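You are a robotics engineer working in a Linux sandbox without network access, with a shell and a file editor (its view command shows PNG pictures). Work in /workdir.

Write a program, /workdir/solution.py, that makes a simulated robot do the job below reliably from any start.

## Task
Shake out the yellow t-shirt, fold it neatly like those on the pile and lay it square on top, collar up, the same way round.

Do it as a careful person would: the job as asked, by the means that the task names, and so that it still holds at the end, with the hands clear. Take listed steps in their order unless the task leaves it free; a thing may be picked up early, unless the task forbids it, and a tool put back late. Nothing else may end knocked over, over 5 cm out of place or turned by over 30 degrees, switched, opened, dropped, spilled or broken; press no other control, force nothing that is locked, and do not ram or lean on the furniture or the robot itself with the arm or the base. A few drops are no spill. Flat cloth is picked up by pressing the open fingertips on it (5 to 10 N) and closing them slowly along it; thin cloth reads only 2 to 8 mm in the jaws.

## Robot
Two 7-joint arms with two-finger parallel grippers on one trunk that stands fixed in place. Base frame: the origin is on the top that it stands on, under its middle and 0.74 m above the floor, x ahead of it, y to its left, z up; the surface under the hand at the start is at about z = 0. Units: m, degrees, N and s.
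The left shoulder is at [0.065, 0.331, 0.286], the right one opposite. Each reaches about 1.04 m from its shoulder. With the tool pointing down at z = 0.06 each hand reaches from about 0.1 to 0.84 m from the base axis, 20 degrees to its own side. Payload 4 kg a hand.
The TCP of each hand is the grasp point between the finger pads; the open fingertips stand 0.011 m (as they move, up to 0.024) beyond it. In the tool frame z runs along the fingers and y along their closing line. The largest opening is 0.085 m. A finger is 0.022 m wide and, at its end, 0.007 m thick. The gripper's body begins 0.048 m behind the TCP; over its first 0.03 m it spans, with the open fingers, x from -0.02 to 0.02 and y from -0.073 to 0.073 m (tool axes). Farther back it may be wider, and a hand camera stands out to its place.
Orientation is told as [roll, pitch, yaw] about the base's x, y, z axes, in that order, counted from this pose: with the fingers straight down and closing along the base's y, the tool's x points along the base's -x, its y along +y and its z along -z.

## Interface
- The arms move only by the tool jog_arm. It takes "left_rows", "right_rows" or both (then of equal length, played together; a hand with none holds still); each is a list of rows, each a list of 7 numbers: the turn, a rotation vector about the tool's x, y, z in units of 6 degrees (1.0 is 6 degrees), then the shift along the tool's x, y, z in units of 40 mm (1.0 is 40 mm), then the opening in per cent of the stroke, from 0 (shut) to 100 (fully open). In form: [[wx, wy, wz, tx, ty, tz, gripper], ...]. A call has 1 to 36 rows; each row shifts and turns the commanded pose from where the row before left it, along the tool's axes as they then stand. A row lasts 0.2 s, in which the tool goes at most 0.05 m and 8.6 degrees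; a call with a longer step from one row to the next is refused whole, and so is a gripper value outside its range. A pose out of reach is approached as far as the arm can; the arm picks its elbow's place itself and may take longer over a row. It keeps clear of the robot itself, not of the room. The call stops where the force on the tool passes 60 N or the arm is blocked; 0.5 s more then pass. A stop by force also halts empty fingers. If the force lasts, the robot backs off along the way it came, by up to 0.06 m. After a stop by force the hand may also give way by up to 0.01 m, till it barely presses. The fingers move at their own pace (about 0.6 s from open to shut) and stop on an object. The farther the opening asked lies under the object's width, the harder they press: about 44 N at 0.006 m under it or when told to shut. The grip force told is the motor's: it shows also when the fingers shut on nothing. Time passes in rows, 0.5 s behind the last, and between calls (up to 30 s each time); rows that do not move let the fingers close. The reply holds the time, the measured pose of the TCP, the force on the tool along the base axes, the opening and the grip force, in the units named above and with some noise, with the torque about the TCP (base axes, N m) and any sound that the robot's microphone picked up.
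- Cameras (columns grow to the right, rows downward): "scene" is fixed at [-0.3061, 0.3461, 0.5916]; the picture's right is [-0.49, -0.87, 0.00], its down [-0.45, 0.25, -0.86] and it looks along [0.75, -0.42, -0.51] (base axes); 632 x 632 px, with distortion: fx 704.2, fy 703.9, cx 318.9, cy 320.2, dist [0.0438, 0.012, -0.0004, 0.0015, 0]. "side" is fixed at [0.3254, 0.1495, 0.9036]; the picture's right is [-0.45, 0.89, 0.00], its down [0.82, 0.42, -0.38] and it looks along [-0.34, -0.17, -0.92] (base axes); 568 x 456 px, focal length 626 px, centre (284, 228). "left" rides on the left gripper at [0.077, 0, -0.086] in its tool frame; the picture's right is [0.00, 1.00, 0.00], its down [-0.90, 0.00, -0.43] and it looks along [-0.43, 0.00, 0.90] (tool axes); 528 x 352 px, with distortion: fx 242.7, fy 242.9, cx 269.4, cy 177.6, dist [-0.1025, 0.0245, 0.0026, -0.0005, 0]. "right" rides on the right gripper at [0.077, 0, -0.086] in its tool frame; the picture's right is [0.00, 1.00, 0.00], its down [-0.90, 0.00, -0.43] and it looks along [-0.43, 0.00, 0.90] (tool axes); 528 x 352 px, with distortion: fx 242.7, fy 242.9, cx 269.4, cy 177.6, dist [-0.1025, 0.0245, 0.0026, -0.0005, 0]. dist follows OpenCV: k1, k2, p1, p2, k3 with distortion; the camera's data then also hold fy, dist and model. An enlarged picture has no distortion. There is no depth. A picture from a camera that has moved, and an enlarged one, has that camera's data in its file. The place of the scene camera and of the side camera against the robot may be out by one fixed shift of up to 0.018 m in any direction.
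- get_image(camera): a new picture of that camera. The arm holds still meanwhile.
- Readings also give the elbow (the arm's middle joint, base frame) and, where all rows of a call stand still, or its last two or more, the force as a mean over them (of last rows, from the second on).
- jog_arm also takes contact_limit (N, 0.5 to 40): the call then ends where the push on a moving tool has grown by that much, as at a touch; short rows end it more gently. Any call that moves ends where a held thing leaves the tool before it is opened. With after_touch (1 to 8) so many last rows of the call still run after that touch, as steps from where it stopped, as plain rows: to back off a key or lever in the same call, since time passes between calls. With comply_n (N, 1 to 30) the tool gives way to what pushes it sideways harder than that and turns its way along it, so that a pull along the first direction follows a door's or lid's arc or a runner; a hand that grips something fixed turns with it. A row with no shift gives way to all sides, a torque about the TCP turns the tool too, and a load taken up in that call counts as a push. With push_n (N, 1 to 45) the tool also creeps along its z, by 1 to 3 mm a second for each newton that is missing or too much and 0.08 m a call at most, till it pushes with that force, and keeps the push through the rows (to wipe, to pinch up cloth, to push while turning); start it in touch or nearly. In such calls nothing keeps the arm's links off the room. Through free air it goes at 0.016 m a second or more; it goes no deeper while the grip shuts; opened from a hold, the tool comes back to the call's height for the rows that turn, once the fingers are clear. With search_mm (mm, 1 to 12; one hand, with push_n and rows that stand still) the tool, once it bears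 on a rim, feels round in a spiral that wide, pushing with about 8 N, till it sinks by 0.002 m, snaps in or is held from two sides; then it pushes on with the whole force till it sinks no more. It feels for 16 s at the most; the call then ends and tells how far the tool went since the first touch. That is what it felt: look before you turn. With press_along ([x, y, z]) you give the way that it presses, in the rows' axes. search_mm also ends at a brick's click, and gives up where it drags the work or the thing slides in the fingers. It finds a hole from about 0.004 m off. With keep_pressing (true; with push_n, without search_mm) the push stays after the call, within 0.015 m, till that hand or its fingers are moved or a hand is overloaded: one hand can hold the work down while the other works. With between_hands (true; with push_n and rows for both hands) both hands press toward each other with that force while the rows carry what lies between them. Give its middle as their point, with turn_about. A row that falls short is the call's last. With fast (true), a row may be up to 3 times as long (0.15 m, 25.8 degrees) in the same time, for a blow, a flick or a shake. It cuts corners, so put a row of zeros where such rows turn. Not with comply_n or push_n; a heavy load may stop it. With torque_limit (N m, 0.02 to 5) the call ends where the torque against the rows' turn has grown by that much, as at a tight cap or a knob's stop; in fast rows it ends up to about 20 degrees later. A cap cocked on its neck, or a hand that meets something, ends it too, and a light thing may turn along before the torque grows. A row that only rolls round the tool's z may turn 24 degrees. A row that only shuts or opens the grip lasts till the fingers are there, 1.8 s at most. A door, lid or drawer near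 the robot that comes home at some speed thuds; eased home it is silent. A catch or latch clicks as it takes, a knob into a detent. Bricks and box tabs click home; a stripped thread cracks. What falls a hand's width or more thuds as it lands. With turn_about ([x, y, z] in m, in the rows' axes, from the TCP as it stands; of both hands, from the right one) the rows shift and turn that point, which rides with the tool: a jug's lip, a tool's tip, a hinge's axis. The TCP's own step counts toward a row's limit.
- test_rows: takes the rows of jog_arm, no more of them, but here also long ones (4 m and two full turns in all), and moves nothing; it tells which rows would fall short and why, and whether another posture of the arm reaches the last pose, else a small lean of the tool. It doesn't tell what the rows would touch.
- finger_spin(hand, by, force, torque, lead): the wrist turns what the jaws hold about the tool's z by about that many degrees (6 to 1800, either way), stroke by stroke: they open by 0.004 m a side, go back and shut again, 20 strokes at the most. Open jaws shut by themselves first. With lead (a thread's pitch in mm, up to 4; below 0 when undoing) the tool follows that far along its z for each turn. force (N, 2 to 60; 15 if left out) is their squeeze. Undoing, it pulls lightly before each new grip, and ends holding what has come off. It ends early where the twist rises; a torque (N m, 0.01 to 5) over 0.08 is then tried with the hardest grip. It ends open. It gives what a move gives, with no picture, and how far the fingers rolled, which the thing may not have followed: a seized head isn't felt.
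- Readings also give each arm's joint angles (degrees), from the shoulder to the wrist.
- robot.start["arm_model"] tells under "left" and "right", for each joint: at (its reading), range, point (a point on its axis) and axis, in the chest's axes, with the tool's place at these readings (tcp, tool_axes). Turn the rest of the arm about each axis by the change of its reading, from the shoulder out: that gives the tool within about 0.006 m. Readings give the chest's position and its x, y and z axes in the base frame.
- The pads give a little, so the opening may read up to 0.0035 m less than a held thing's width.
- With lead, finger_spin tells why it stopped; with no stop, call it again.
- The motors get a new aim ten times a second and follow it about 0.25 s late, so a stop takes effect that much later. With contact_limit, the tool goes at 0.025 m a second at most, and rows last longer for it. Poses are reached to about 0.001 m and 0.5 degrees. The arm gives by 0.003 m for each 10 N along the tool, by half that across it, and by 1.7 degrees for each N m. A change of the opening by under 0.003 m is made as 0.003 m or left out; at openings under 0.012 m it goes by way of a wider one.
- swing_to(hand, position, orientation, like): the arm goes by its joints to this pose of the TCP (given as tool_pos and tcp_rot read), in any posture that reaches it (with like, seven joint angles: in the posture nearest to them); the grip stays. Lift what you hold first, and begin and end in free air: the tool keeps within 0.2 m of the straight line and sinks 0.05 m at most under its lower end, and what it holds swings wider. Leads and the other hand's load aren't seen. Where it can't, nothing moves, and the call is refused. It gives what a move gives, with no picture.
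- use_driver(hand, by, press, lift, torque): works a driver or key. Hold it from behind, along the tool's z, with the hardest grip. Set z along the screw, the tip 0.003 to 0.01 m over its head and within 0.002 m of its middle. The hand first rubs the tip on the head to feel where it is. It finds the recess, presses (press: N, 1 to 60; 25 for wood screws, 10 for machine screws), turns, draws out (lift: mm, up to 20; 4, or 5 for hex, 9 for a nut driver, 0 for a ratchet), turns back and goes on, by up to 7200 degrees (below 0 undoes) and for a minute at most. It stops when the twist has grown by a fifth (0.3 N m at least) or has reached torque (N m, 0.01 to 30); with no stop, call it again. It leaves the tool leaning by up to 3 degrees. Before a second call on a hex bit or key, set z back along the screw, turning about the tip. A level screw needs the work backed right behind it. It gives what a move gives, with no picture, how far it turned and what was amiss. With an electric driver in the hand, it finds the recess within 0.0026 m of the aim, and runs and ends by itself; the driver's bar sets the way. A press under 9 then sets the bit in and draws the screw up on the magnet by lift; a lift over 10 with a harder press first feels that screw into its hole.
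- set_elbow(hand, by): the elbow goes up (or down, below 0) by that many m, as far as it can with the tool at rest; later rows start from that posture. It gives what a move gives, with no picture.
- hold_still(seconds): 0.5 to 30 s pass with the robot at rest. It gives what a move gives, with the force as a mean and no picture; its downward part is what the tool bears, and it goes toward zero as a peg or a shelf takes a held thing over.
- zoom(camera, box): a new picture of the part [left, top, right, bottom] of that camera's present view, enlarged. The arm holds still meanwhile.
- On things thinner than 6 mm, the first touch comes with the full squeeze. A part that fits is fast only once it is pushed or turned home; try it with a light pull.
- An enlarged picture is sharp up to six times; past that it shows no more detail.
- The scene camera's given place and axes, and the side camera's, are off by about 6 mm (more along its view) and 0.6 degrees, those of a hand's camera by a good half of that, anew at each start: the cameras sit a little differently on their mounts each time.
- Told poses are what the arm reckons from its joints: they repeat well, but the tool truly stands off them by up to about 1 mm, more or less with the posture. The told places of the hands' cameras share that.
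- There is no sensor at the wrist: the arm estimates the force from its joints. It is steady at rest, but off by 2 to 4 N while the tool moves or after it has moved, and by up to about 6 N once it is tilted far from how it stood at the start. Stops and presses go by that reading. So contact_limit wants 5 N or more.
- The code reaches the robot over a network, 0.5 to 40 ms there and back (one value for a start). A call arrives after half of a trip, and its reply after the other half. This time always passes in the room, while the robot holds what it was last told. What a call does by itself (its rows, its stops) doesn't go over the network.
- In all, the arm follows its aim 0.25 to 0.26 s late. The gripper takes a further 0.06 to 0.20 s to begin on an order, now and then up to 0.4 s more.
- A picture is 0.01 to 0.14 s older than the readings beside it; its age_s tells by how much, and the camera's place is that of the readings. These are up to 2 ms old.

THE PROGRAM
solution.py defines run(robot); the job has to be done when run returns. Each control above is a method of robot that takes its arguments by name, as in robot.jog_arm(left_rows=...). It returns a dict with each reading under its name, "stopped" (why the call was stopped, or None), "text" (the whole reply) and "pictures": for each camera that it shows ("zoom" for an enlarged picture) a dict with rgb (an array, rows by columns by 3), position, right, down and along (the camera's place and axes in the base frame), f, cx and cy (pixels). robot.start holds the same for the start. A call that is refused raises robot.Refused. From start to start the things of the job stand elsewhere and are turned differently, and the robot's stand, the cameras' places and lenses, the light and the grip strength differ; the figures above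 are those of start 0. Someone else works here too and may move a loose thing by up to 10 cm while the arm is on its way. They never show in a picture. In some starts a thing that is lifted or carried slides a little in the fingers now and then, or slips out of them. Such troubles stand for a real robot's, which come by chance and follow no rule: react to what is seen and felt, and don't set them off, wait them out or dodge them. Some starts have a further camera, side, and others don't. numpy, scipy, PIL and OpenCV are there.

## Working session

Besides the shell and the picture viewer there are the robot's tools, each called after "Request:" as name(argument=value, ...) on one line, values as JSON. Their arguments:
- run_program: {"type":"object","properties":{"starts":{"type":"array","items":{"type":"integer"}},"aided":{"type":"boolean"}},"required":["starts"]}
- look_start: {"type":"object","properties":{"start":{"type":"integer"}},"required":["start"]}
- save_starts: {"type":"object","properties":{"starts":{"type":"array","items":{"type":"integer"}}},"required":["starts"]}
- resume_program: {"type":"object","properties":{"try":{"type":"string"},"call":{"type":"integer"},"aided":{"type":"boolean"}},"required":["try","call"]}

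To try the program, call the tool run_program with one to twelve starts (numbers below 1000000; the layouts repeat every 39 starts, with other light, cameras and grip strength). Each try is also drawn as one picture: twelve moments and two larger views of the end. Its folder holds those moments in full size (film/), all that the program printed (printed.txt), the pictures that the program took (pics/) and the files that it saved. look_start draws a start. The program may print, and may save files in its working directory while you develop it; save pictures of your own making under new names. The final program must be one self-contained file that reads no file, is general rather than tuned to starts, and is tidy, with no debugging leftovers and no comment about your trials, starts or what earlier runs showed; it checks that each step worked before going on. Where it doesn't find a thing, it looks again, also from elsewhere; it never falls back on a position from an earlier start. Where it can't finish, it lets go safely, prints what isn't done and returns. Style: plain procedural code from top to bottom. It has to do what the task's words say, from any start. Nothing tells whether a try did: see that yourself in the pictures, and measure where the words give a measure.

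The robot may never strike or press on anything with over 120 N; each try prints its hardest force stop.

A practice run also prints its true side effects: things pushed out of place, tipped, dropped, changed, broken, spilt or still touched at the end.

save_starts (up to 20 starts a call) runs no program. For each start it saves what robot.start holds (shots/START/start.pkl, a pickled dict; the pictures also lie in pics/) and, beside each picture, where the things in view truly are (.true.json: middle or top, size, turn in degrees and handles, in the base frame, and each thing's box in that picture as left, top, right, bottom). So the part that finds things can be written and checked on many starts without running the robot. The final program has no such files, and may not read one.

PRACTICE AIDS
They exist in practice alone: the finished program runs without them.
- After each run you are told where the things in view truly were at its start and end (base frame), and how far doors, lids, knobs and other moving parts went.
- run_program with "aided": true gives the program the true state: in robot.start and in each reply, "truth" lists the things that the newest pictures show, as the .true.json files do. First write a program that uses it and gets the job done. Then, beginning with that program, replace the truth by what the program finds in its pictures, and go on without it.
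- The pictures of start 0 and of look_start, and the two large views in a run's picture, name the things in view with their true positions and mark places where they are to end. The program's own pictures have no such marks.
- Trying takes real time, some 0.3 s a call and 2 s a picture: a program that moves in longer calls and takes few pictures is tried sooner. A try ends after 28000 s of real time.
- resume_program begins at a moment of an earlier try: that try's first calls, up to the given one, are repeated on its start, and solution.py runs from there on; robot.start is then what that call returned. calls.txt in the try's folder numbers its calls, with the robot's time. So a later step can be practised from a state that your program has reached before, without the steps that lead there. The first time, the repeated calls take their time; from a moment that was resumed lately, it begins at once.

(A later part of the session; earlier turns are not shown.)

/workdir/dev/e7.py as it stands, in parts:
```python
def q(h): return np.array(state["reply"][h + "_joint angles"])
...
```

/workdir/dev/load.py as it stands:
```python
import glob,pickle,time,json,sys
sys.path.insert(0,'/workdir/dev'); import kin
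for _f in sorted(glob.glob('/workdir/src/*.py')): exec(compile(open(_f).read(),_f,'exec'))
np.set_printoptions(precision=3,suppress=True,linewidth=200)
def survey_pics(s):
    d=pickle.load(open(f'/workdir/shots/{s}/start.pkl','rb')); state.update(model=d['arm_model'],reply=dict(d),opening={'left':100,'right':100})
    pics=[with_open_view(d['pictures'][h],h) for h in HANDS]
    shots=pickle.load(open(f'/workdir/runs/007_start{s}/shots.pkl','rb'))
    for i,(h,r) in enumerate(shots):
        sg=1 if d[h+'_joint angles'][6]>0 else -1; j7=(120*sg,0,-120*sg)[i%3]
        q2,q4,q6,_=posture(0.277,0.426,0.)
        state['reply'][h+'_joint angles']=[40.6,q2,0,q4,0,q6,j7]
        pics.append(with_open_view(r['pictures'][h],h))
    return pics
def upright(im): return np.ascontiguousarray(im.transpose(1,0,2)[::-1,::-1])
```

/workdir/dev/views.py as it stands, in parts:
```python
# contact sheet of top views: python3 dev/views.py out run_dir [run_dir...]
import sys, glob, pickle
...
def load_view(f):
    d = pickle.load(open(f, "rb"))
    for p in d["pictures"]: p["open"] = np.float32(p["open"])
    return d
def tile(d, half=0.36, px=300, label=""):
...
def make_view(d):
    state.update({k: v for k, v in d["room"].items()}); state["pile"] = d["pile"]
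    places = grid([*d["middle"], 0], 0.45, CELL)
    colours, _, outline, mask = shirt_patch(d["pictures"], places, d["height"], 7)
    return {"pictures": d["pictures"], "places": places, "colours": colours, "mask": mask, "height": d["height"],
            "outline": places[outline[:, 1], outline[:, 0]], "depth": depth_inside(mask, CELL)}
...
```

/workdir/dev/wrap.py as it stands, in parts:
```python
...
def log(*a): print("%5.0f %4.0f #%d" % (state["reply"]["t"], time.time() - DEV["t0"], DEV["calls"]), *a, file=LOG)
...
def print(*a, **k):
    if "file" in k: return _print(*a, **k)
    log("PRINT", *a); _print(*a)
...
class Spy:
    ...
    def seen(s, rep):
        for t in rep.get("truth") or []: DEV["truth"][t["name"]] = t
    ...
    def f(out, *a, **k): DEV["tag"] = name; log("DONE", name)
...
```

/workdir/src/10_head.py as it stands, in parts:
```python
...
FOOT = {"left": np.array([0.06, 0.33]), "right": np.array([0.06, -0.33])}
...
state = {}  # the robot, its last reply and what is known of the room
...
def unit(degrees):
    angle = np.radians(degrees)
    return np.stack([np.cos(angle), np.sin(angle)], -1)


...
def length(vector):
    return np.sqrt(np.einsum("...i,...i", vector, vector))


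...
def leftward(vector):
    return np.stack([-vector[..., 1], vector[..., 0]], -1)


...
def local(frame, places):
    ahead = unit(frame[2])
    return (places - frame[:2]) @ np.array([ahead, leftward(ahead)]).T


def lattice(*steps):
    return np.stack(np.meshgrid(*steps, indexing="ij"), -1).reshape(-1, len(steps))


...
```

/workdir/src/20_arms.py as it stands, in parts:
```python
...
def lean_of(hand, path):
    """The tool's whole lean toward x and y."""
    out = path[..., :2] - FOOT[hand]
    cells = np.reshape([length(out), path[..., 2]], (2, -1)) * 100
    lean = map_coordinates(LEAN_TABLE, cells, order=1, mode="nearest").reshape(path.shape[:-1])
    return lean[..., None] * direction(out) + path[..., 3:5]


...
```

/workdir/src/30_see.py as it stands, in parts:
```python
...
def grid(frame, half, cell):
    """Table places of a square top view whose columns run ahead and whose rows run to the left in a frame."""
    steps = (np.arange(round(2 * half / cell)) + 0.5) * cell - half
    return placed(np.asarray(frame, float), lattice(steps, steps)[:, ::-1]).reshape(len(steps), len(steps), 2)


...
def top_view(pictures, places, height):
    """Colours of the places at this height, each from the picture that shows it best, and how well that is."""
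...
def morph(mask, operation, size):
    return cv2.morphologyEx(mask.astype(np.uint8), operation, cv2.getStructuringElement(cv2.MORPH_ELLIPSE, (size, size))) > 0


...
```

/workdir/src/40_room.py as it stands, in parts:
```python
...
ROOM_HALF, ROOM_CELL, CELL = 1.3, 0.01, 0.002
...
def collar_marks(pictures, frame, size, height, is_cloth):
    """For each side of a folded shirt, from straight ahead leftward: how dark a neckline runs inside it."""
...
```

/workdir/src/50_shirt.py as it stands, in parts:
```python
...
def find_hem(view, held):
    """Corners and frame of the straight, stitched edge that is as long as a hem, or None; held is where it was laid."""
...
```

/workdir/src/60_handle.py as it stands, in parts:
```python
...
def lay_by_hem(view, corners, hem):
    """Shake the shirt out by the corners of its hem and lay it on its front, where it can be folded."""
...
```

View /workdir/v/a.png

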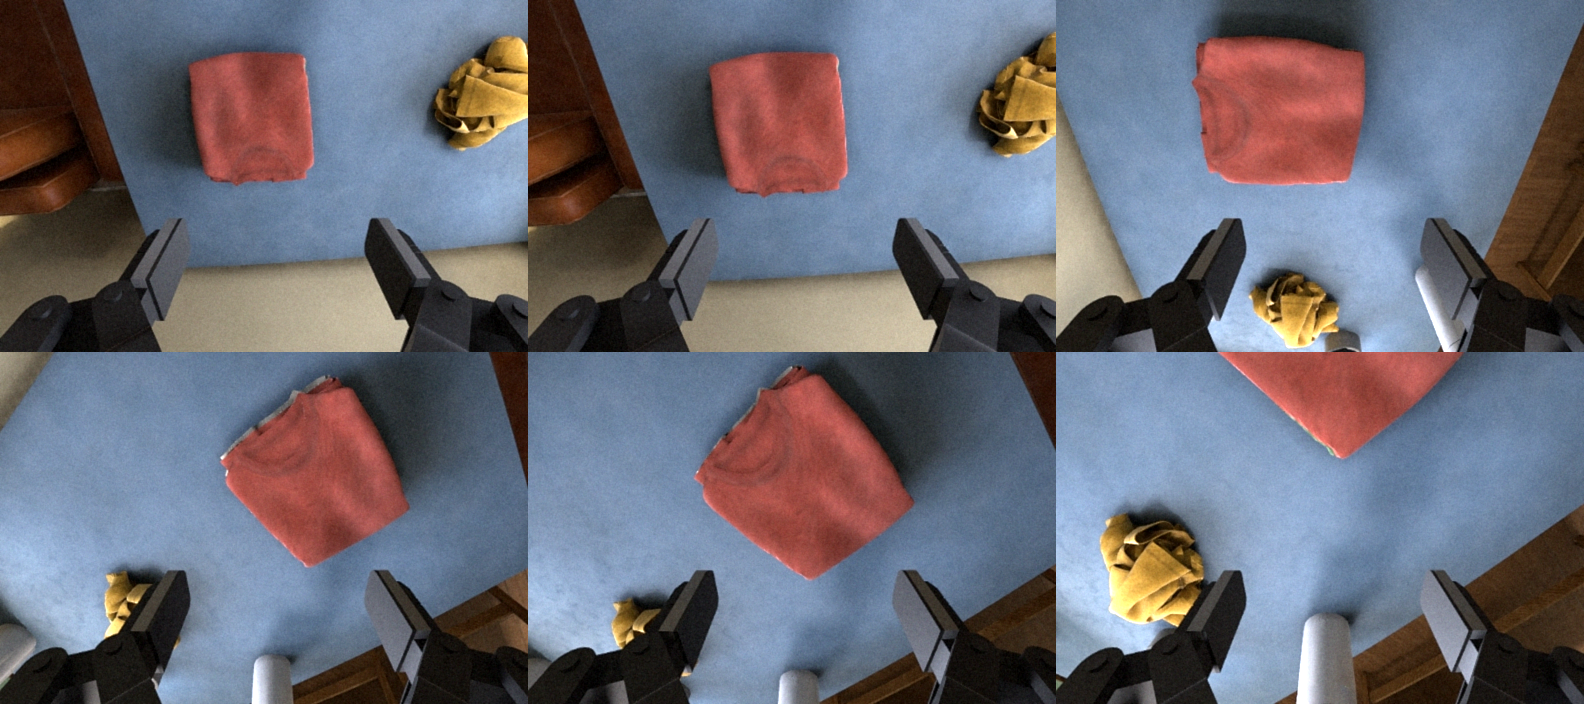

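```bash
cd /workdir; cat runs/013_start7/pics/028_right.json | head -c 700; echo; cat > dev/t6.py <<'E'
exec(open('/workdir/dev/load.py').read())
import re
def load_pic(f):
    j=json.load(open(f[:-4]+'.json')); j['rgb']=np.ascontiguousarray(cv2.imread(f)[...,::-1])
    clear=np.ones(j['rgb'].shape[:2],np.uint8)
    fingers = np.array([[2, 2], [2, 0.2], [0.62, 0.2], [0.5, 0.11], [0.27, 0.11], [0.3, 0.52]]); fingers = np.vstack([fingers, fingers[::-1] * [-1, 1]])
    cv2.fillPoly(clear, [np.int32(fingers * j["f"] + [j["cx"], j["cy"]])], 0)
    j['open']=cv2.distanceTransform(np.pad(clear, 1), cv2.DIST_L2, 3)[1:-1, 1:-1]; return j
old=creases
def new(colours,is_cloth):
    light=cv2.GaussianBlur(np.log(colours.sum(-1)+9.0),(0,0),1)
    return cv2.morphologyEx(light,cv2.MORPH_BLACKHAT,cv2.getStructuringElement(cv2.MORPH_ELLIPSE,(9,9)))*morph(is_cloth(colours),cv2.MORPH_ERODE,7)
if __name__=='__main__':
  for r in sorted(glob.glob('runs/01[23]_*')):
    m=re.search(r"'centre': \[([-\d.]+), ([-\d.]+).*?'yaw': ([-\d.]+)",''.join(l for l in open(r+'/log.txt') if ' pile ' in l))
    fr=np.array([float(m[1]),float(m[2]),float(m[3])+90]) if m else np.array([0.542,-0.335,45.])
    if not m and not r.endswith('start7'): continue
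    ps=[load_pic(f) for f in sorted(glob.glob(r+'/pics/0[0-3]*_[lr]*.png'))]
    out=''
    for name,fn in (('old',old),('new',new)):
        creases=fn; rs=[]
        for n in range(9,len(ps)+1):
            k=collar_marks(ps[:n],fr,np.array([0.23,0.205]),0.057,is_red); rs.append(k[0]/k[1:].max())
        out+=' %s min %.2f med %.2f (%.3f)'%(name,min(rs),np.median(rs),k[0])
    print(r,out)
E
python3 dev/t6.py
```

```text
{"position": [0.6324, -0.2543, 0.3969], "right": [0.1249, -0.9921, 0.0006], "down": [-0.896, -0.1125, 0.4296], "along": [-0.4262, -0.0541, -0.903], "f": 242.7, "cx": 269.4, "cy": 177.6, "fy": 242.9, "dist": [-0.1025, 0.0245, 0.0026, -0.0005, 0], "model": "radial", "age_s": 0.072}
runs/012_start0  old min 2.60 med 2.60 (0.057) new min 2.10 med 2.10 (0.053)
runs/012_start12  old min 2.61 med 2.61 (0.044) new min 1.34 med 1.34 (0.036)
runs/012_start17  old min 1.99 med 1.99 (0.053) new min 2.46 med 2.46 (0.056)
runs/012_start19  old min 2.20 med 2.20 (0.051) new min 2.59 med 2.59 (0.049)
runs/012_start22  old min 2.51 med 2.51 (0.051) new min 2.24 med 2.24 (0.042)
runs/012_start23  old min 2.01 med 2.14 (0.052) new min 1.52 med 1.54 (0.035)
runs/012_start3  old min 2.24 med 2.24 (0.053) new min 2.19 med 2.19 (0.056)
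runs/012_start30  old min 1.76 med 1.76 (0.046) new min 1.41 med 1.41 (0.047)
runs/012_start4  old min 1.84 med 1.84 (0.048) new min 1.60 med 1.60 (0.040)
runs/012_start8  old min 3.23 med 3.23 (0.054) new min 2.29 med 2.29 (0.052)
runs/012_start9  old min 1.67 med 2.68 (0.063) new min 2.11 med 2.12 (0.048)
runs/013_start10  old min 3.66 med 3.78 (0.055) new min 2.15 med 2.29 (0.048)
runs/013_start11  old min 1.29 med 1.29 (0.045) new min 1.21 med 1.43 (0.039)
runs/013_start16  old min 1.88 med 1.88 (0.051) new min 1.87 med 1.87 (0.042)
runs/013_start17  old min 1.83 med 1.88 (0.050) new min 2.24 med 2.73 (0.055)
runs/013_start2  old min 2.80 med 3.20 (0.055) new min 1.60 med 2.15 (0.055)
runs/013_start22  old min 2.54 med 2.54 (0.054) new min 2.20 med 2.20 (0.053)
runs/013_start24  old min 1.92 med 1.92 (0.045) new min 1.96 med 1.96 (0.042)
runs/013_start30  old min 1.67 med 1.67 (0.047) new min 1.05 med 1.05 (0.045)
runs/013_start4  old min 1.85 med 1.91 (0.050) new min 1.46 med 2.16 (0.046)
runs/013_start5  old min 2.25 med 2.29 (0.045) new min 1.75 med 1.90 (0.034)
runs/013_start7  old min 0.95 med 1.17 (0.045) new min 1.28 med 1.86 (0.052)
runs/013_start8  old min 2.27 med 2.27 (0.049) new min 1.85 med 1.85 (0.044)
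```

```bash
cd /workdir; cat > dev/t7.py <<'E'
exec(open('/workdir/dev/t6.py').read().split("if __name__")[0])
for r in sorted(glob.glob('runs/01[23]_*')):
    m=re.search(r"'centre': \[([-\d.]+), ([-\d.]+).*?'yaw': ([-\d.]+)",''.join(l for l in open(r+'/log.txt') if ' pile ' in l))
    fr=np.array([float(m[1]),float(m[2]),float(m[3])+90]) if m else np.array([0.542,-0.335,45.])
    if not m and not r.endswith('start7'): continue
    ps=[load_pic(f) for f in sorted(glob.glob(r+'/pics/0[0-3]*_[lr]*.png'))]
    out=''
    for p in ps:
        w=top_view([p],grid(fr,0.11,0.01),0.057)[1]
        if w.min()>0.2:
            k=collar_marks([p],fr,np.array([0.23,0.205]),0.057,is_red); out+=' %.2f(w%.1f)'%(k[0]/k[1:].max(),w.mean())
    print(r[5:],out)
E
python3 dev/t7.py
```

```text
012_start0  2.78(w0.9)
012_start12  2.29(w0.6) 2.45(w0.8) 3.92(w0.9) 2.87(w0.9)
012_start17  2.13(w0.9)
012_start19  3.30(w0.9) 3.39(w0.9) 3.22(w0.9)
012_start22  2.46(w0.9)
012_start23  2.59(w0.7)
012_start3  2.23(w0.6) 2.27(w0.9) 2.28(w0.9) 2.62(w0.9)
012_start30  1.76(w0.9)
012_start4  1.72(w0.9) 1.82(w0.9)
012_start8  3.25(w0.9)
012_start9  2.51(w0.9) 2.66(w0.9)
013_start10  3.73(w0.9) 3.52(w0.9)
013_start11  1.79(w0.8) 1.91(w0.9) 1.65(w0.9)
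013_start16  2.02(w0.9) 1.88(w0.9)
013_start17  1.83(w0.9) 1.80(w0.9)
013_start2  2.99(w0.9) 3.11(w1.0)
013_start22  2.61(w0.9) 2.10(w0.9)
013_start24  2.80(w0.9) 2.16(w0.9)
013_start30  1.67(w0.9) 2.24(w0.9)
013_start4  1.70(w0.9) 1.91(w0.9) 1.75(w0.9)
013_start5  2.25(w0.9) 2.46(w0.9)
013_start7  0.95(w0.9) 0.92(w0.9) 1.11(w0.9) 1.08(w0.9) 1.28(w0.8) 1.39(w0.9)
013_start8  3.00(w0.9) 2.95(w0.9)
```

```bash
cd /workdir; cat > dev/t8.py <<'E'
exec(open('/workdir/dev/t6.py').read().split("if __name__")[0])
rows=[]
for r,fr in (('runs/013_start7',[0.542,-0.335,45.]),('runs/013_start11',[0.347,-0.32,0.])):
  fr=np.array(fr); ims=[]
  for p in [load_pic(f) for f in sorted(glob.glob(r+'/pics/0[0-3]*_[lr]*.png'))]:
    if top_view([p],grid(fr,0.11,0.01),0.057)[1].min()>0.2:
        c=top_view([p],grid(fr,0.16,CELL),0.057)[0]; d=creases(c,is_red)
        ims.append(cv2.resize(np.vstack([np.clip(c*1.5,0,255).astype('uint8'),np.repeat(np.clip(128-d*1500,0,255).astype('uint8')[...,None],3,2)]),None,fx=1.8,fy=1.8))
  rows.append(np.hstack((ims+[ims[0]*0]*6)[:6]))
cv2.imwrite('v/a.png',np.vstack(rows)[...,::-1])
E
python3 dev/t8.py
```

```text
(no output)
```

View /workdir/v/a.png

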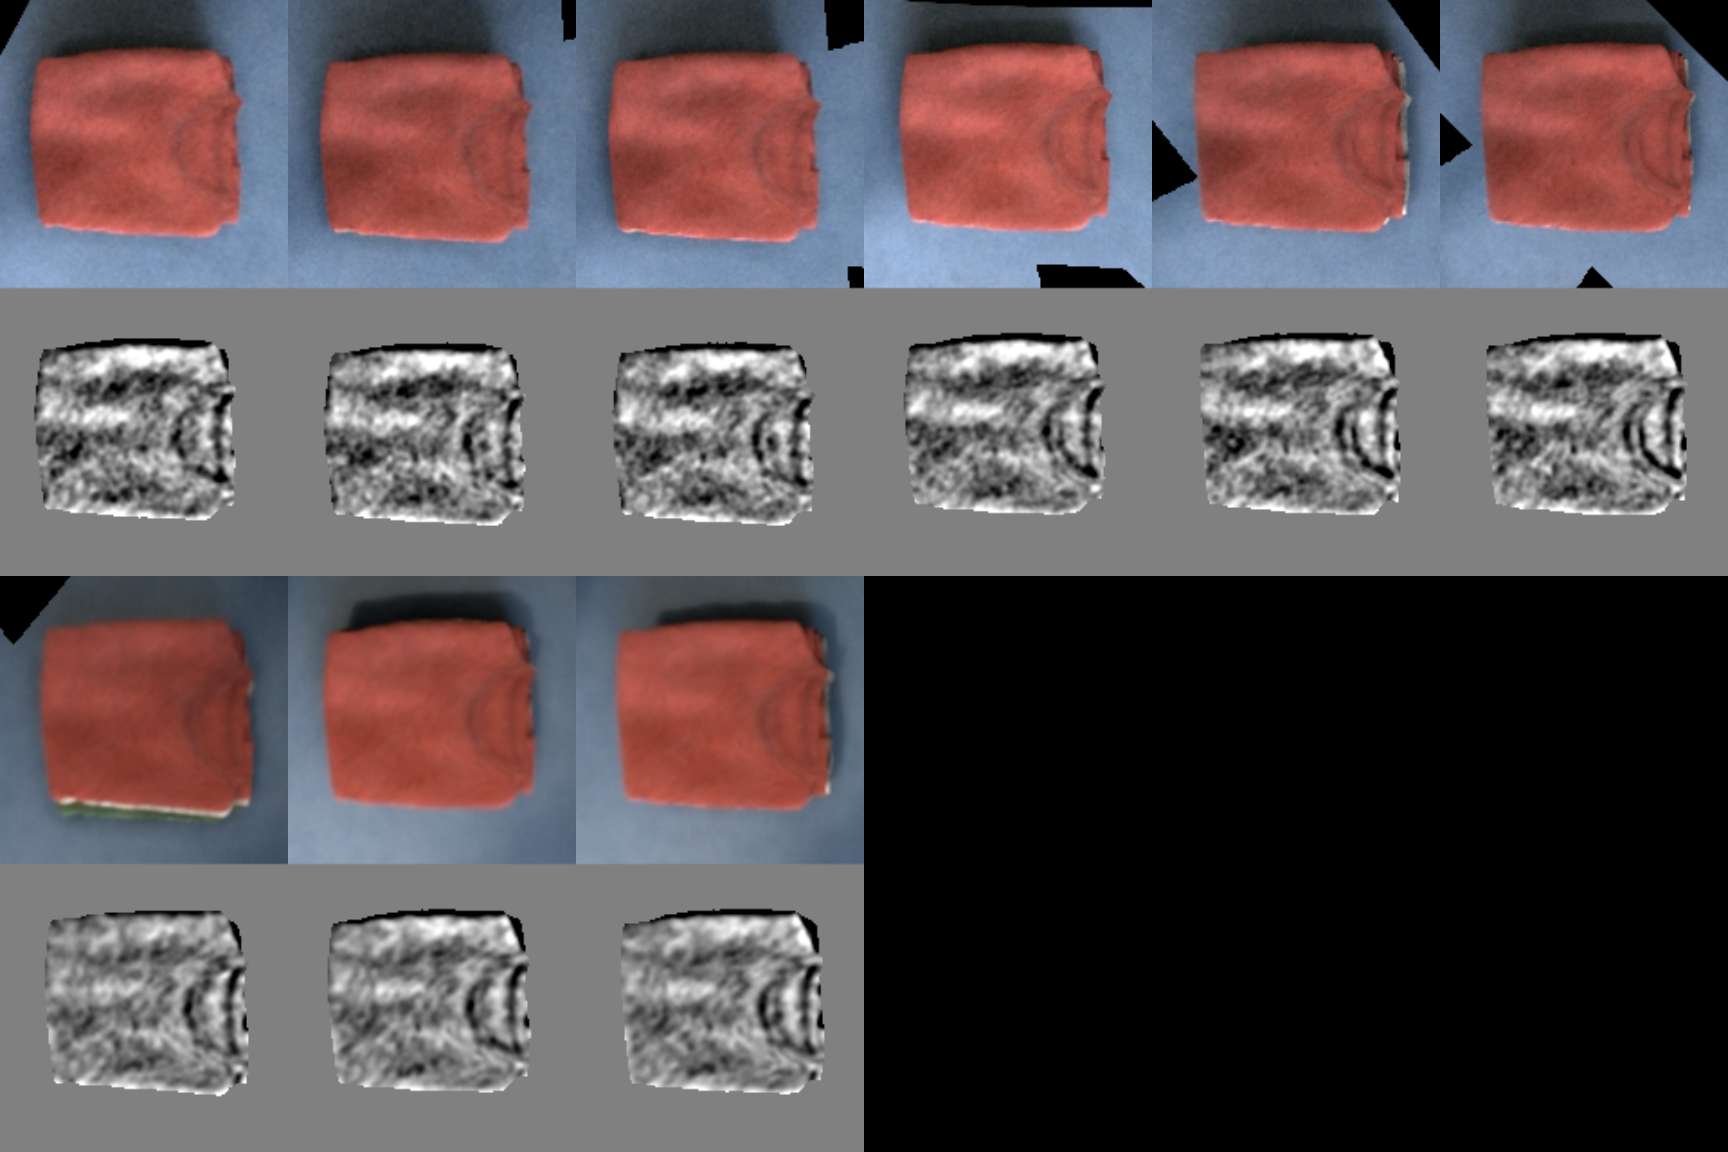

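```bash
cd /workdir; cat > dev/t7.py <<'E'
exec(open('/workdir/dev/t6.py').read().split("if __name__")[0])
def marks2(pictures, frame, size, height, is_cloth, near=1, far=2.5, R=0.06, A=60):
    marks=[]
    for quarter in range(4):
        colours=top_view(pictures, grid(frame + [0, 0, 90 * quarter], 0.16, CELL), height)[0]
        light, cloth = np.log(colours.sum(-1) + 9.0), morph(is_cloth(colours), cv2.MORPH_ERODE, 7) * 1.0
        a,b = (cv2.GaussianBlur(light * cloth, (0, 0), blur) / (cv2.GaussianBlur(cloth, (0, 0), blur) + 1e-6) for blur in (near, far))
        dark=np.clip((b-a)*cloth,-0.04,0.04)
        mid=lattice(size[quarter%2]/2+np.arange(-0.03,0.012,0.002),np.arange(-0.014,0.015,0.002))
        pts=mid[:,None]-R*unit(np.linspace(-A,A,40))
        marks.append(map_coordinates(dark,(np.moveaxis(pts,-1,0)[::-1]+0.16)/CELL,order=1).mean(-1).max())
    return np.array(marks)
data=[]
for r in sorted(glob.glob('runs/01[23]_*')):
    m=re.search(r"'centre': \[([-\d.]+), ([-\d.]+).*?'yaw': ([-\d.]+)",''.join(l for l in open(r+'/log.txt') if ' pile ' in l))
    fr=np.array([float(m[1]),float(m[2]),float(m[3])+90]) if m else np.array([0.542,-0.335,45.])
    if not m and not r.endswith('start7'): continue
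    ps=[load_pic(f) for f in sorted(glob.glob(r+'/pics/0[0-3]*_[lr]*.png'))]
    data+=[([p],fr) for p in ps if top_view([p],grid(fr,0.11,0.01),0.057)[1].min()>0.2]+[(ps,fr)]
for near,far in ((1,2.5),(1,2),(1.5,3),(0.7,1.6)):
  for R,A in ((0.05,60),(0.055,65),(0.06,60),(0.065,60)):
    ks=np.array([marks2(p,fr,np.array([0.23,0.205]),0.057,is_red,near,far,R,A) for p,fr in data]); q=np.sort(ks[:,0]/ks[:,1:].max(1))
    print(near,far,R,A,q[:6].round(2),np.median(q).round(2),ks[:,0].min().round(4),ks[:,1:].max().round(4))
E
python3 dev/t7.py
```

```text
1 2.5 0.05 60 [1.07 1.07 1.26 1.26 1.37 1.47] 2.31 0.0153 0.0147
1 2.5 0.055 65 [1.17 1.32 1.33 1.35 1.35 1.37] 1.87 0.0129 0.0134
1 2.5 0.06 60 [1.23 1.33 1.37 1.37 1.44 1.49] 1.92 0.013 0.0122
1 2.5 0.065 60 [1.27 1.27 1.3  1.36 1.36 1.36] 2.01 0.0116 0.0108
1 2 0.05 60 [1.   1.01 1.14 1.14 1.33 1.43] 2.28 0.011 0.0121
1 2 0.055 65 [1.07 1.26 1.29 1.33 1.37 1.41] 1.91 0.0095 0.0104
1 2 0.06 60 [1.11 1.28 1.38 1.38 1.42 1.44] 1.9 0.0092 0.0093
1 2 0.065 60 [1.3  1.32 1.33 1.35 1.4  1.4 ] 2.09 0.0085 0.0084
1.5 3 0.05 60 [1.25 1.25 1.26 1.42 1.44 1.46] 2.49 0.016 0.0138
1.5 3 0.055 65 [1.25 1.31 1.31 1.39 1.43 1.51] 1.99 0.0122 0.0118
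1.5 3 0.06 60 [1.2  1.29 1.41 1.47 1.5  1.5 ] 2.06 0.0118 0.0099
1.5 3 0.065 60 [1.22 1.24 1.27 1.3  1.34 1.35] 2.04 0.0109 0.0097
0.7 1.6 0.05 60 [0.98 0.98 1.13 1.13 1.14 1.24] 2.12 0.0091 0.0119
0.7 1.6 0.055 65 [1.02 1.04 1.28 1.28 1.31 1.33] 1.85 0.0086 0.01
0.7 1.6 0.06 60 [0.9  1.11 1.16 1.16 1.36 1.4 ] 1.89 0.0083 0.0099
0.7 1.6 0.065 60 [1.17 1.29 1.35 1.35 1.35 1.39] 2.1 0.0082 0.0093
```

```bash
cd /workdir; sed -i 's|q=np.sort(ks\[:,0\]/ks\[:,1:\].max(1))|q=np.sort(ks[:,0]/ks[:,2])|; s|ks\[:,1:\].max().round(4)|ks[:,2].max().round(4)|' dev/t7.py; python3 dev/t7.py; grep -h " pile " runs/01[0-3]_*/log.txt | sed 's/.*size.: array(\[//; s/\]).*//' | awk -F, '{printf "%.3f ", $1-$2} END{print ""}'
```

```text
1 2.5 0.05 60 [1.5  1.58 1.65 1.67 1.78 1.78] 2.58 0.0153 0.0147
1 2.5 0.055 65 [1.17 1.37 1.52 1.53 1.53 1.54] 1.94 0.0129 0.0134
1 2.5 0.06 60 [1.23 1.37 1.44 1.5  1.6  1.6 ] 1.98 0.013 0.0122
1 2.5 0.065 60 [1.36 1.41 1.53 1.53 1.53 1.54] 2.18 0.0116 0.0105
1 2 0.05 60 [1.33 1.45 1.52 1.53 1.58 1.58] 2.6 0.011 0.0121
1 2 0.055 65 [1.07 1.26 1.5  1.5  1.52 1.54] 1.95 0.0095 0.0104
1 2 0.06 60 [1.11 1.28 1.5  1.5  1.51 1.53] 2.01 0.0092 0.0093
1 2 0.065 60 [1.33 1.45 1.46 1.46 1.49 1.51] 2.25 0.0085 0.0084
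1.5 3 0.05 60 [1.5  1.77 1.79 2.07 2.19 2.23] 2.9 0.016 0.0138
1.5 3 0.055 65 [1.25 1.51 1.52 1.59 1.6  1.7 ] 2.19 0.0122 0.0118
1.5 3 0.06 60 [1.41 1.45 1.47 1.5  1.59 1.62] 2.12 0.0118 0.0099
1.5 3 0.065 60 [1.22 1.24 1.27 1.48 1.6  1.62] 2.35 0.0109 0.0097
0.7 1.6 0.05 60 [1.14 1.14 1.14 1.24 1.3  1.45] 2.49 0.0091 0.0119
0.7 1.6 0.055 65 [1.02 1.04 1.28 1.28 1.36 1.36] 1.92 0.0086 0.01
0.7 1.6 0.06 60 [0.9  1.11 1.16 1.16 1.36 1.41] 2.01 0.0083 0.0099
0.7 1.6 0.065 60 [1.17 1.29 1.35 1.35 1.48 1.49] 2.31 0.0082 0.0093
0.012 0.026 0.028 0.026 0.023 0.024 0.011 0.022 0.030 0.024 0.020 0.024 0.022 -0.042 0.022 0.024 0.017 0.020 0.024 0.017 0.030 0.026 0.028 0.020 0.024 0.020 0.021 0.026 0.022 0.024 0.024 0.020 0.024 0.024 0.024 0.025 0.016 0.022 0.024 0.030 0.024 0.018 0.024 0.022 0.024 0.022 0.026 0.024 0.024 0.026 0.022 0.021 0.000 0.000 0.022 0.022 
```

```bash
cd /workdir; grep " pile " runs/01[0-3]_*/log.txt | python3 -c "
import sys,re
for l in sys.stdin:
    n=[float(x) for x in re.findall(r'-?\d+\.\d*',l.split(' pile ')[1].replace('float64',''))]
    if len(n)<10: continue
    print(l.split('/')[1], l.split(':')[1][:6], 'size %.3f %.3f h %.3f'%tuple(n[3:6]), 'err %.3f %.3f %.1f'%(n[0]-n[6],n[1]-n[7],(n[2]-n[9]-90+180)%360-180))
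"
```

```text
010_start2    36  size 0.224 0.212 h 0.058 err -0.003 0.001 -90.2
011_start10    36  size 0.238 0.212 h 0.040 err -0.001 -0.003 -90.2
011_start11    37  size 0.236 0.208 h 0.052 err -0.003 -0.008 -90.2
011_start13    36  size 0.234 0.208 h 0.049 err 0.005 -0.003 -90.2
011_start16    37  size 0.235 0.212 h 0.049 err -0.006 -0.007 -45.2
011_start17    44  size 0.233 0.209 h 0.046 err 0.000 0.002 -45.2
011_start2    40  size 0.226 0.215 h 0.058 err -0.004 0.002 -88.7
011_start2   278  size 0.226 0.204 h 0.058 err 0.001 0.000 -90.2
011_start22    38  size 0.236 0.206 h 0.043 err 0.002 -0.004 -90.2
011_start22   369  size 0.238 0.214 h 0.043 err -0.003 0.001 -90.2
011_start24    36  size 0.232 0.212 h 0.058 err -0.001 -0.002 -90.2
011_start4    34  size 0.232 0.208 h 0.058 err -0.002 -0.003 -90.2
011_start5    38  size 0.228 0.206 h 0.055 err 0.002 -0.001 -45.2
011_start7    44  size 0.173 0.215 h 0.199 err 0.008 -0.018 -135.2
011_start8    36  size 0.230 0.208 h 0.061 err 0.001 -0.002 -90.2
011_start8   230  size 0.228 0.204 h 0.061 err -0.003 -0.002 -90.2
012_start0    34  size 0.233 0.216 h 0.052 err -0.001 -0.004 -44.6
012_start12    34  size 0.229 0.209 h 0.052 err 0.000 -0.002 -45.2
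012_start17    38  size 0.233 0.209 h 0.046 err 0.002 0.000 -45.2
012_start19    35  size 0.230 0.213 h 0.064 err 0.004 0.000 -89.1
012_start22    38  size 0.236 0.206 h 0.046 err 0.003 -0.003 -90.2
012_start23    46  size 0.238 0.212 h 0.049 err 0.005 0.002 -0.2
012_start3    38  size 0.233 0.205 h 0.073 err 0.012 -0.010 -135.2
012_start30    37  size 0.228 0.208 h 0.058 err 0.003 0.005 -0.2
012_start4    34  size 0.232 0.208 h 0.058 err -0.003 -0.002 -90.2
012_start8    36  size 0.230 0.210 h 0.064 err 0.002 -0.002 -90.2
012_start9    46  size 0.228 0.207 h 0.067 err -0.005 -0.004 -137.5
013_start10    36  size 0.238 0.212 h 0.040 err -0.001 -0.002 0.0
013_start10    50  size 0.228 0.206 h 0.057 err -0.005 -0.002 0.0
013_start10   404  size 0.230 0.206 h 0.057 err 0.002 -0.003 0.0
013_start11    34  size 0.234 0.210 h 0.052 err -0.004 -0.008 0.0
013_start11    44  size 0.232 0.212 h 0.056 err 0.004 -0.007 0.0
013_start16    36  size 0.235 0.211 h 0.049 err -0.005 -0.008 0.8
013_start16    45  size 0.233 0.209 h 0.054 err 0.002 -0.009 0.0
013_start17    39  size 0.233 0.209 h 0.046 err 0.002 0.001 0.0
013_start17    53  size 0.226 0.201 h 0.062 err 0.002 0.000 0.0
013_start2    35  size 0.226 0.210 h 0.058 err -0.003 0.001 0.0
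013_start2    53  size 0.228 0.206 h 0.057 err -0.002 0.007 0.0
013_start2   334  size 0.228 0.204 h 0.057 err 0.002 -0.003 0.0
013_start22    38  size 0.236 0.206 h 0.046 err 0.002 -0.003 0.0
013_start22    56  size 0.230 0.206 h 0.057 err -0.002 -0.005 0.0
013_start24    36  size 0.230 0.212 h 0.058 err 0.000 -0.002 0.0
013_start24    45  size 0.232 0.208 h 0.057 err 0.001 -0.002 0.0
013_start24   498  size 0.232 0.210 h 0.057 err 0.000 -0.001 0.0
013_start30    37  size 0.232 0.208 h 0.058 err 0.003 0.006 0.0
013_start30    47  size 0.230 0.208 h 0.060 err 0.002 0.005 0.0
013_start30   348  size 0.228 0.202 h 0.060 err 0.005 0.004 1.0
013_start4    34  size 0.232 0.208 h 0.058 err -0.002 -0.002 0.0
013_start4    43  size 0.234 0.210 h 0.057 err -0.001 -0.003 0.0
013_start4   295  size 0.234 0.208 h 0.057 err -0.001 -0.003 0.0
013_start5    38  size 0.228 0.206 h 0.055 err 0.002 -0.001 0.0
013_start5    54  size 0.225 0.204 h 0.063 err 0.003 -0.001 0.0
013_start8    36  size 0.230 0.208 h 0.064 err 0.002 -0.002 0.0
013_start8    46  size 0.234 0.212 h 0.055 err -0.001 0.001 0.0
```

```bash
cd /workdir; for s in 2 4 5 8 10 11 16 17 22 24 30; do grep -E " closed |PRINT|DONE| hem " runs/013_start$s/log.txt | python3 -c "
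import sys,re
L=sys.stdin.read().split('\n'); out=[]
for i,l in enumerate(L):
    if ' closed ' in l:
        nx=L[i+1] if i+1<len(L) else ''
        w=re.findall(r'F\[[^,]*,[^,]*, ([-\d.]+)\] w([\d.]+)',l)
        out.append(('MISS' if 'get hold' in nx else nx.split()[-1][:12] if nx else '')+':'+'/'.join('%s(%d)'%(b,float(a)) for a,b in w))
print($s,' '.join(out))
"; done
```

```text
2 lay_in_line:4.8(8) lay_by_tips:4.0(9)/2.9(2) lay_by_tips:7.7(10)/4.0(6) lay_by_tips:3.3(11)/3.5(7) MISS:2.9(12)/2.0(10) lay_by_hem:3.3(14)/3.3(9) fold_side:3.5(9)/3.5(10) fold_side:4.4(7)/3.3(5) fold_hem:6.4(6)/3.5(10) stack:6.8(19)/8.8(9)
4 lay_in_line:7.7(9) lay_by_tips:3.5(2)/2.0(6) lay_by_tips:5.9(7)/3.3(4) lay_by_hem:7.7(5)/3.3(2) fold_side:3.5(3)/3.3(4) fold_side:3.3(10)/3.3(7) fold_hem:3.5(9)/2.9(3) stack:4.4(15)/7.3(15)
5 lay_in_line:7.7(10) lay_by_tips:7.7(8)/2.0(6) lay_by_tips:7.7(7)/3.3(11) lay_by_tips:5.9(6)/2.4(7) MISS:0.0(2)/4.8(8)
8 lay_in_line:5.3(10) lay_by_tips:3.7(12)/4.4(-1) MISS:1.2(10)/3.7(8) place:3.2(13)/3.2(8) lay_in_line:8.0(4) lay_by_tips:6.9(5)/3.2(7) lay_by_hem:3.7(10)/4.4(4) MISS:2.3(14)/1.6(2) lay_in_line:6.4(7) place:3.9(3)/2.3(5) place:3.2(8)/3.9(6) lay_in_line:8.0(9)
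10 lay_in_line:5.9(6) place:5.6(4)/5.9(9) lay_by_tips:4.0(3)/5.0(9) lay_by_tips:3.3(7)/4.0(6) lay_by_tips:3.6(6)/6.3(10) lay_by_hem:2.3(6)/3.3(6) MISS:2.3(9)/1.7(5) fold_side:2.6(5)/3.6(10) fold_side:3.6(10)/4.0(14) fold_hem:4.0(11)/7.9(5) stack:5.9(13)/4.3(18)
11 lay_in_line:8.3(10) lay_by_tips:3.1(2)/2.1(8) lay_by_tips:3.1(5)/3.9(4) lay_by_hem:2.9(10)/3.1(6) lay_by_hem:3.9(9)/2.3(5) lay_by_tips:8.1(13)/3.9(6) lay_by_tips:3.1(5)/3.9(5) lay_in_line:4.7(8) lay_by_tips:3.6(2)/3.1(6) lay_by_tips:3.9(2)/3.6(7) MISS:0.0(10)/2.9(6) lay_in_line:3.1(6) lay_by_tips:3.9(6)/3.9(1)
16 lay_in_line:3.8(6) lay_by_tips:3.8(6)/1.9(2) lay_by_tips:3.8(4)/2.6(9) MISS:0.0(4)/3.5(12) MISS:0.0(5)/3.5(11) MISS:0.0(7)/4.5(15) MISS:0.0(5)/3.5(12) MISS:0.0(6)/6.1(19) MISS:0.0(5)/5.1(10) place:4.5(10)
17 lay_in_line:4.1(6) lay_by_hem:3.3(7)/3.0(14) lay_by_hem:3.0(8)/3.7(10) lay_by_tips:3.3(7)/8.5(11) lay_in_line:3.0(8) lay_by_tips:3.7(6)/3.7(8) one:3.7(6)/4.1(4) MISS:0.0(6)/3.0(9) lay_in_line:3.7(6) place:3.3(10)/3.3(13)
22 lay_in_line:5.5(8) lay_by_tips:3.5(0)/3.5(3) lay_by_tips:7.2(7)/7.2(9) lay_by_tips:6.1(9)/8.4(13) lay_by_hem:6.1(7)/4.3(9) lay_by_hem:3.2(11)/5.2(8) lay_by_tips:7.2(5)/4.9(9) lay_in_line:5.2(8) lay_by_tips:2.9(2)/3.5(4) lay_by_tips:3.5(1)/3.5(8) lay_by_tips:6.4(5)/8.1(14) lay_by_hem:4.1(11)/2.9(8)
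24 lay_in_line:7.2(8) lay_in_line:2.9(7) lay_by_tips:4.1(5)/7.2(11) lay_by_tips:3.2(9)/6.1(7) lay_in_line:4.1(7) lay_by_tips:3.5(5)/6.7(10) MISS:2.0(6)/2.9(9) lay_by_hem:2.9(5)/3.2(9) lay_by_tips:3.5(7)/8.1(9) lay_by_hem:2.9(7)/3.5(11) fold_side:3.2(6)/2.9(10) fold_side:3.2(10)/3.5(13) fold_hem:3.5(10)/2.9(7) stack:4.9(15)/2.9(22)
30 one:6.8(8) fingers:5.5(4)/7.9(4) lay_by_tips:4.8(8)/2.9(5) lay_by_tips:5.3(6)/3.3(1) lay_by_hem:2.4(4)/2.9(5) fold_side:3.5(4)/3.3(6) fold_side:2.9(9)/3.3(6) fold_hem:3.3(8)/3.3(4) stack:6.4(9)/6.4(21)
```

```bash
cd /workdir; cat > dev/o11.py <<'E'
# views before missed pinches (or any pattern), with the pinch places. args: pattern run dirs
exec(open("dev/views.py").read().split("if __name__")[0])
import re
tiles=[]
for r in sys.argv[2:]:
    L=open(r+"/log.txt").read().split("\n"); v=None; seen=set()
    for i,l in enumerate(L):
        if " VIEW " in l: v=int(l.split("VIEW")[1].split()[0])
        if " closed " in l and re.search(sys.argv[1],L[i+1]) and len(seen)<3:
            seen.add(v); d=load_view(r+"/view%02d.pkl"%v); im=tile(d,half=0.36,px=380,label=r[9:]+" v%d"%v); view=make_view(d)
            pix=lambda p:np.int32((local(np.r_[d["middle"],-90],np.array(p))*[1,-1]+0.36)/0.72*380)
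            cv2.polylines(im,[pix(view["outline"])],True,(0,255,0),1)
            for m in re.finditer(r"[lr]\[([^\]]*)\] F\[[^\]]*\] w([\d.]+)",l):
                x,y,z,yaw=map(float,m[1].split()); a,b=pix(np.array([x,y])+np.outer([-.02,.02],unit(yaw+90)))
                cv2.line(im,tuple(a),tuple(b),(255,255,255),2); cv2.putText(im,"%s z%.3f"%(m[2],z),tuple(b),0,0.4,(255,255,255),1)
            tiles.append(im)
while len(tiles)%5: tiles.append(tiles[0]*0)
cv2.imwrite("v/a.png",np.vstack([np.hstack(tiles[a:a+5]) for a in range(0,len(tiles),5)])[...,::-1])
E
python3 dev/o11.py "get hold" runs/013_start{2,5,8,10,11,16,17,24}
```

```text
(no output)
```

View /workdir/v/a.png

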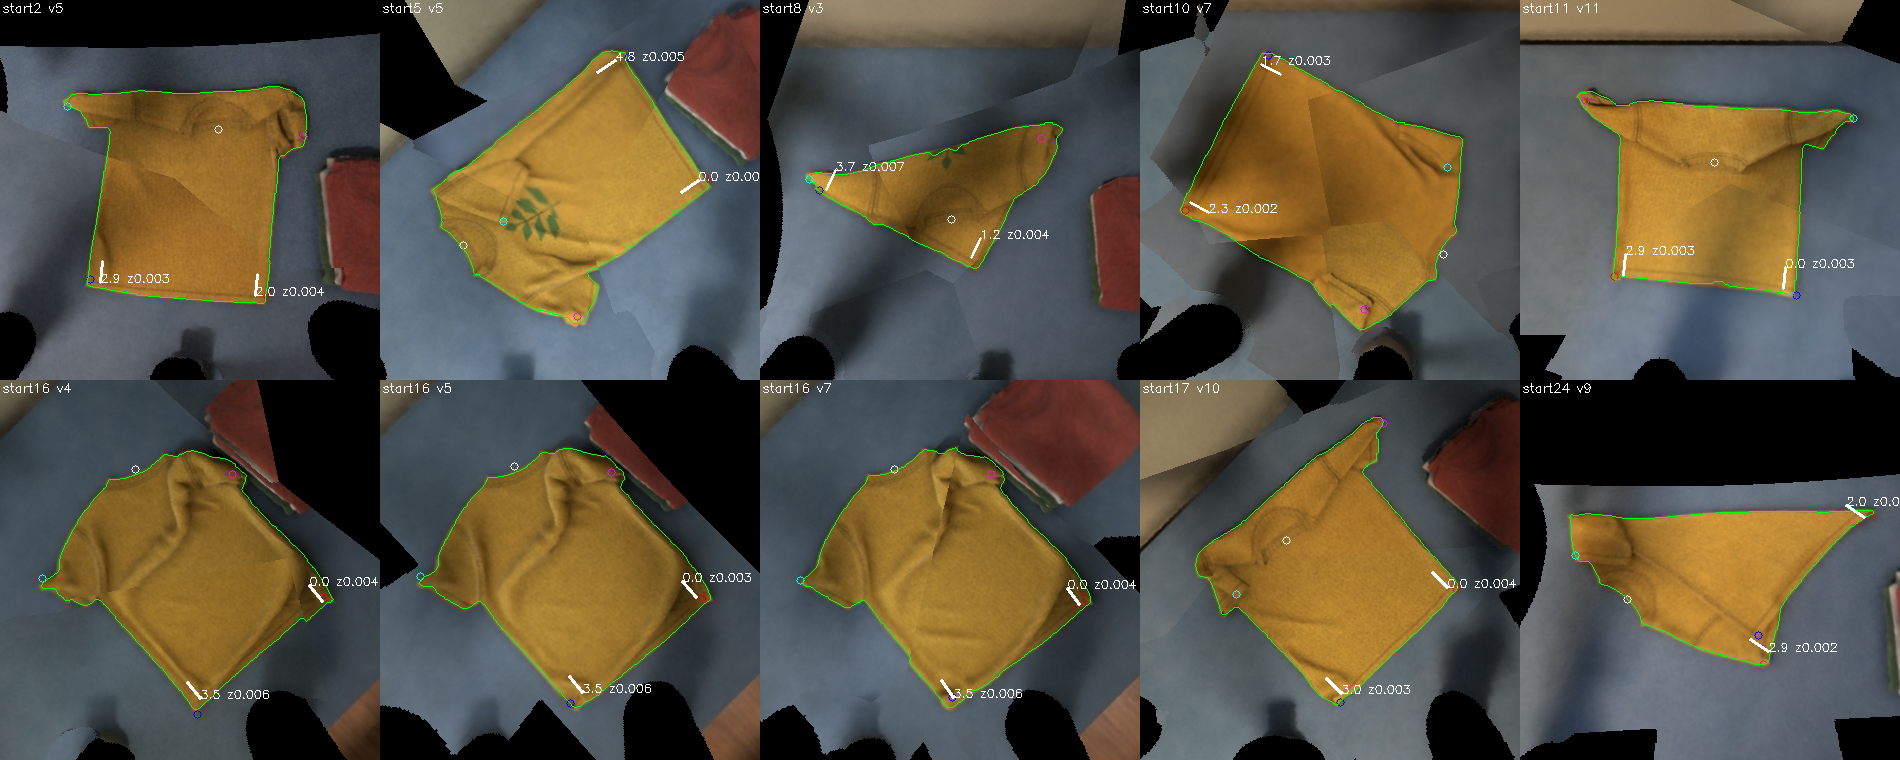

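```bash
cd /workdir; cat > dev/t9.py <<'E'
exec(open("dev/views.py").read().split("if __name__")[0])
import re
class Done(Exception): pass
def pinch(paths,opening,outward=(0,0),view=None):
    global OUT
    OUT=[(h[0],"reach %.2f"%length(p[0,:2]-FOOT[h]),"in %.1f"%(-lean_of(h,p[0])@outward),"side %.1f"%(lean_of(h,p[0])@leftward(np.array(outward)))) for h,p in paths.items()]; raise Done
for s in (2,4,5,8,10,11,16,17,22,24,30):
    r="runs/013_start%d"%s; L=open(r+"/log.txt").read().split("\n"); v=None
    for i,l in enumerate(L):
        if " VIEW " in l: v=int(l.split("VIEW")[1].split()[0]); hem=None
        if " hem (" in l: hem=1
        if " closed " in l and v and hem and len(re.findall(r" w[\d.]+",l))==2 and "fold" not in " ".join(L[i:i+5]):
            d=load_view(r+"/view%02d.pkl"%v); view=make_view(d); state.update(d["keep"]); h=find_hem(view,state["laid"][:2] if state["holds"][-1]=="hem" else None)
            try: lay_by_hem(view,*h)
            except Done: print(s,v,OUT,re.findall(r"([-\d.]+)\] w([\d.]+)",l))
            except Trouble: pass
E
python3 dev/t9.py
```

```text
2 5 [('l', 'reach 0.23', 'in -3.3', 'side -3.7'), ('r', 'reach 0.21', 'in -3.5', 'side 6.7')] [('12.0', '2.9'), ('10.6', '2.0')]
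2 6 [('l', 'reach 0.24', 'in -2.2', 'side -2.0'), ('r', 'reach 0.24', 'in -1.7', 'side 3.1')] [('14.8', '3.3'), ('9.8', '3.3')]
4 4 [('l', 'reach 0.50', 'in 0.0', 'side 0.0'), ('r', 'reach 0.66', 'in 0.0', 'side 0.0')] [('5.8', '7.7'), ('2.2', '3.3')]
5 5 [('l', 'reach 0.74', 'in -2.8', 'side -0.2'), ('r', 'reach 0.62', 'in 2.2', 'side 12.5')] [('2.8', '0.0'), ('8.1', '4.8')]
8 3 [('l', 'reach 0.40', 'in 15.9', 'side 18.9'), ('r', 'reach 0.70', 'in -11.9', 'side -24.2')] [('10.1', '1.2'), ('8.2', '3.7')]
8 4 [('l', 'reach 0.41', 'in 17.8', 'side 12.3'), ('r', 'reach 0.69', 'in -17.8', 'side -12.3')] [('13.0', '3.2'), ('8.0', '3.2')]
8 8 [('l', 'reach 0.28', 'in 4.2', 'side -0.1'), ('r', 'reach 0.92', 'in -17.1', 'side -33.7')] [('10.0', '3.7'), ('4.8', '4.4')]
10 6 [('l', 'reach 0.48', 'in -4.9', 'side -3.4'), ('r', 'reach 0.54', 'in 3.3', 'side 5.9')] [('6.3', '2.3'), ('6.8', '3.3')]
10 7 [('l', 'reach 0.24', 'in 1.5', 'side 2.4'), ('r', 'reach 0.74', 'in -2.8', 'side -0.8')] [('9.4', '2.3'), ('5.8', '1.7')]
11 4 [('l', 'reach 0.23', 'in -2.6', 'side -5.2'), ('r', 'reach 0.27', 'in 0.0', 'side 0.0')] [('10.1', '2.9'), ('6.5', '3.1')]
11 5 [('l', 'reach 0.27', 'in 0.0', 'side 0.0'), ('r', 'reach 0.76', 'in -5.1', 'side -5.9')] [('9.8', '3.9'), ('5.0', '2.3')]
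11 6 [('l', 'reach 0.34', 'in 0.0', 'side 0.0'), ('r', 'reach 0.78', 'in -9.0', 'side -5.4')] [('13.0', '8.1'), ('6.1', '3.9')]
11 11 [('l', 'reach 0.33', 'in -15.2', 'side -1.6'), ('r', 'reach 0.77', 'in 2.4', 'side -5.6')] [('10.6', '0.0'), ('6.3', '2.9')]
16 4 [('l', 'reach 0.77', 'in -18.5', 'side 3.9'), ('r', 'reach 0.18', 'in -2.9', 'side 18.6')] [('4.5', '0.0'), ('12.7', '3.5')]
16 5 [('l', 'reach 0.76', 'in -11.3', 'side 3.2'), ('r', 'reach 0.18', 'in -1.3', 'side 24.2')] [('5.5', '0.0'), ('11.0', '3.5')]
16 6 [('l', 'reach 0.75', 'in -14.9', 'side 2.9'), ('r', 'reach 0.19', 'in 2.1', 'side 22.4')] [('7.0', '0.0'), ('15.0', '4.5')]
16 7 [('l', 'reach 0.77', 'in -15.8', 'side 5.7'), ('r', 'reach 0.19', 'in -0.0', 'side 22.0')] [('5.5', '0.0'), ('12.4', '3.5')]
16 8 [('l', 'reach 0.76', 'in -17.3', 'side 2.3'), ('r', 'reach 0.20', 'in 2.6', 'side 19.3')] [('6.6', '0.0'), ('19.0', '6.1')]
16 9 [('l', 'reach 0.75', 'in -21.4', 'side 3.2'), ('r', 'reach 0.20', 'in 2.6', 'side 19.3')] [('5.5', '0.0'), ('10.4', '5.1')]
17 2 [('l', 'reach 0.32', 'in 0.0', 'side 0.0'), ('r', 'reach 0.33', 'in 0.0', 'side 0.0')] [('7.3', '3.3'), ('14.3', '3.0')]
17 3 [('l', 'reach 0.51', 'in 12.7', 'side -0.4'), ('r', 'reach 0.58', 'in -2.5', 'side -10.5')] [('8.2', '3.0'), ('10.7', '3.7')]
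17 4 [('l', 'reach 0.71', 'in 9.8', 'side -11.4'), ('r', 'reach 0.51', 'in -16.6', 'side 5.5')] [('7.9', '3.3'), ('11.1', '8.5')]
17 10 [('l', 'reach 0.68', 'in -10.6', 'side -2.2'), ('r', 'reach 0.25', 'in 3.5', 'side 8.8')] [('6.3', '0.0'), ('9.9', '3.0')]
17 12 [('l', 'reach 0.38', 'in 0.0', 'side 0.0'), ('r', 'reach 0.31', 'in 0.0', 'side 0.0')] [('10.2', '3.3'), ('13.9', '3.3')]
22 5 [('l', 'reach 0.52', 'in 0.0', 'side 0.0'), ('r', 'reach 0.46', 'in 0.0', 'side 0.0')] [('7.6', '6.1'), ('9.7', '4.3')]
22 6 [('l', 'reach 0.26', 'in 0.0', 'side 0.0'), ('r', 'reach 0.73', 'in -2.3', 'side -0.5')] [('11.1', '3.2'), ('8.1', '5.2')]
22 7 [('l', 'reach 0.24', 'in -2.0', 'side 2.1'), ('r', 'reach 0.46', 'in 0.0', 'side 0.0')] [('5.2', '7.2'), ('9.9', '4.9')]
22 12 [('l', 'reach 0.17', 'in -1.7', 'side -17.6'), ('r', 'reach 0.22', 'in -2.7', 'side 5.8')] [('11.5', '4.1'), ('8.7', '2.9')]
24 9 [('l', 'reach 0.79', 'in -11.0', 'side 9.6'), ('r', 'reach 0.36', 'in 8.4', 'side 1.5')] [('6.5', '2.0'), ('9.0', '2.9')]
24 10 [('l', 'reach 0.78', 'in -12.8', 'side 10.8'), ('r', 'reach 0.38', 'in 8.4', 'side 1.2')] [('5.9', '2.9'), ('9.1', '3.2')]
24 12 [('l', 'reach 0.29', 'in 0.0', 'side 0.0'), ('r', 'reach 0.19', 'in -2.9', 'side 14.1')] [('7.1', '2.9'), ('11.1', '3.5')]
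30 5 [('l', 'reach 0.52', 'in 0.0', 'side 0.0'), ('r', 'reach 0.56', 'in 0.0', 'side 0.0')] [('4.3', '2.4'), ('5.1', '2.9')]
```

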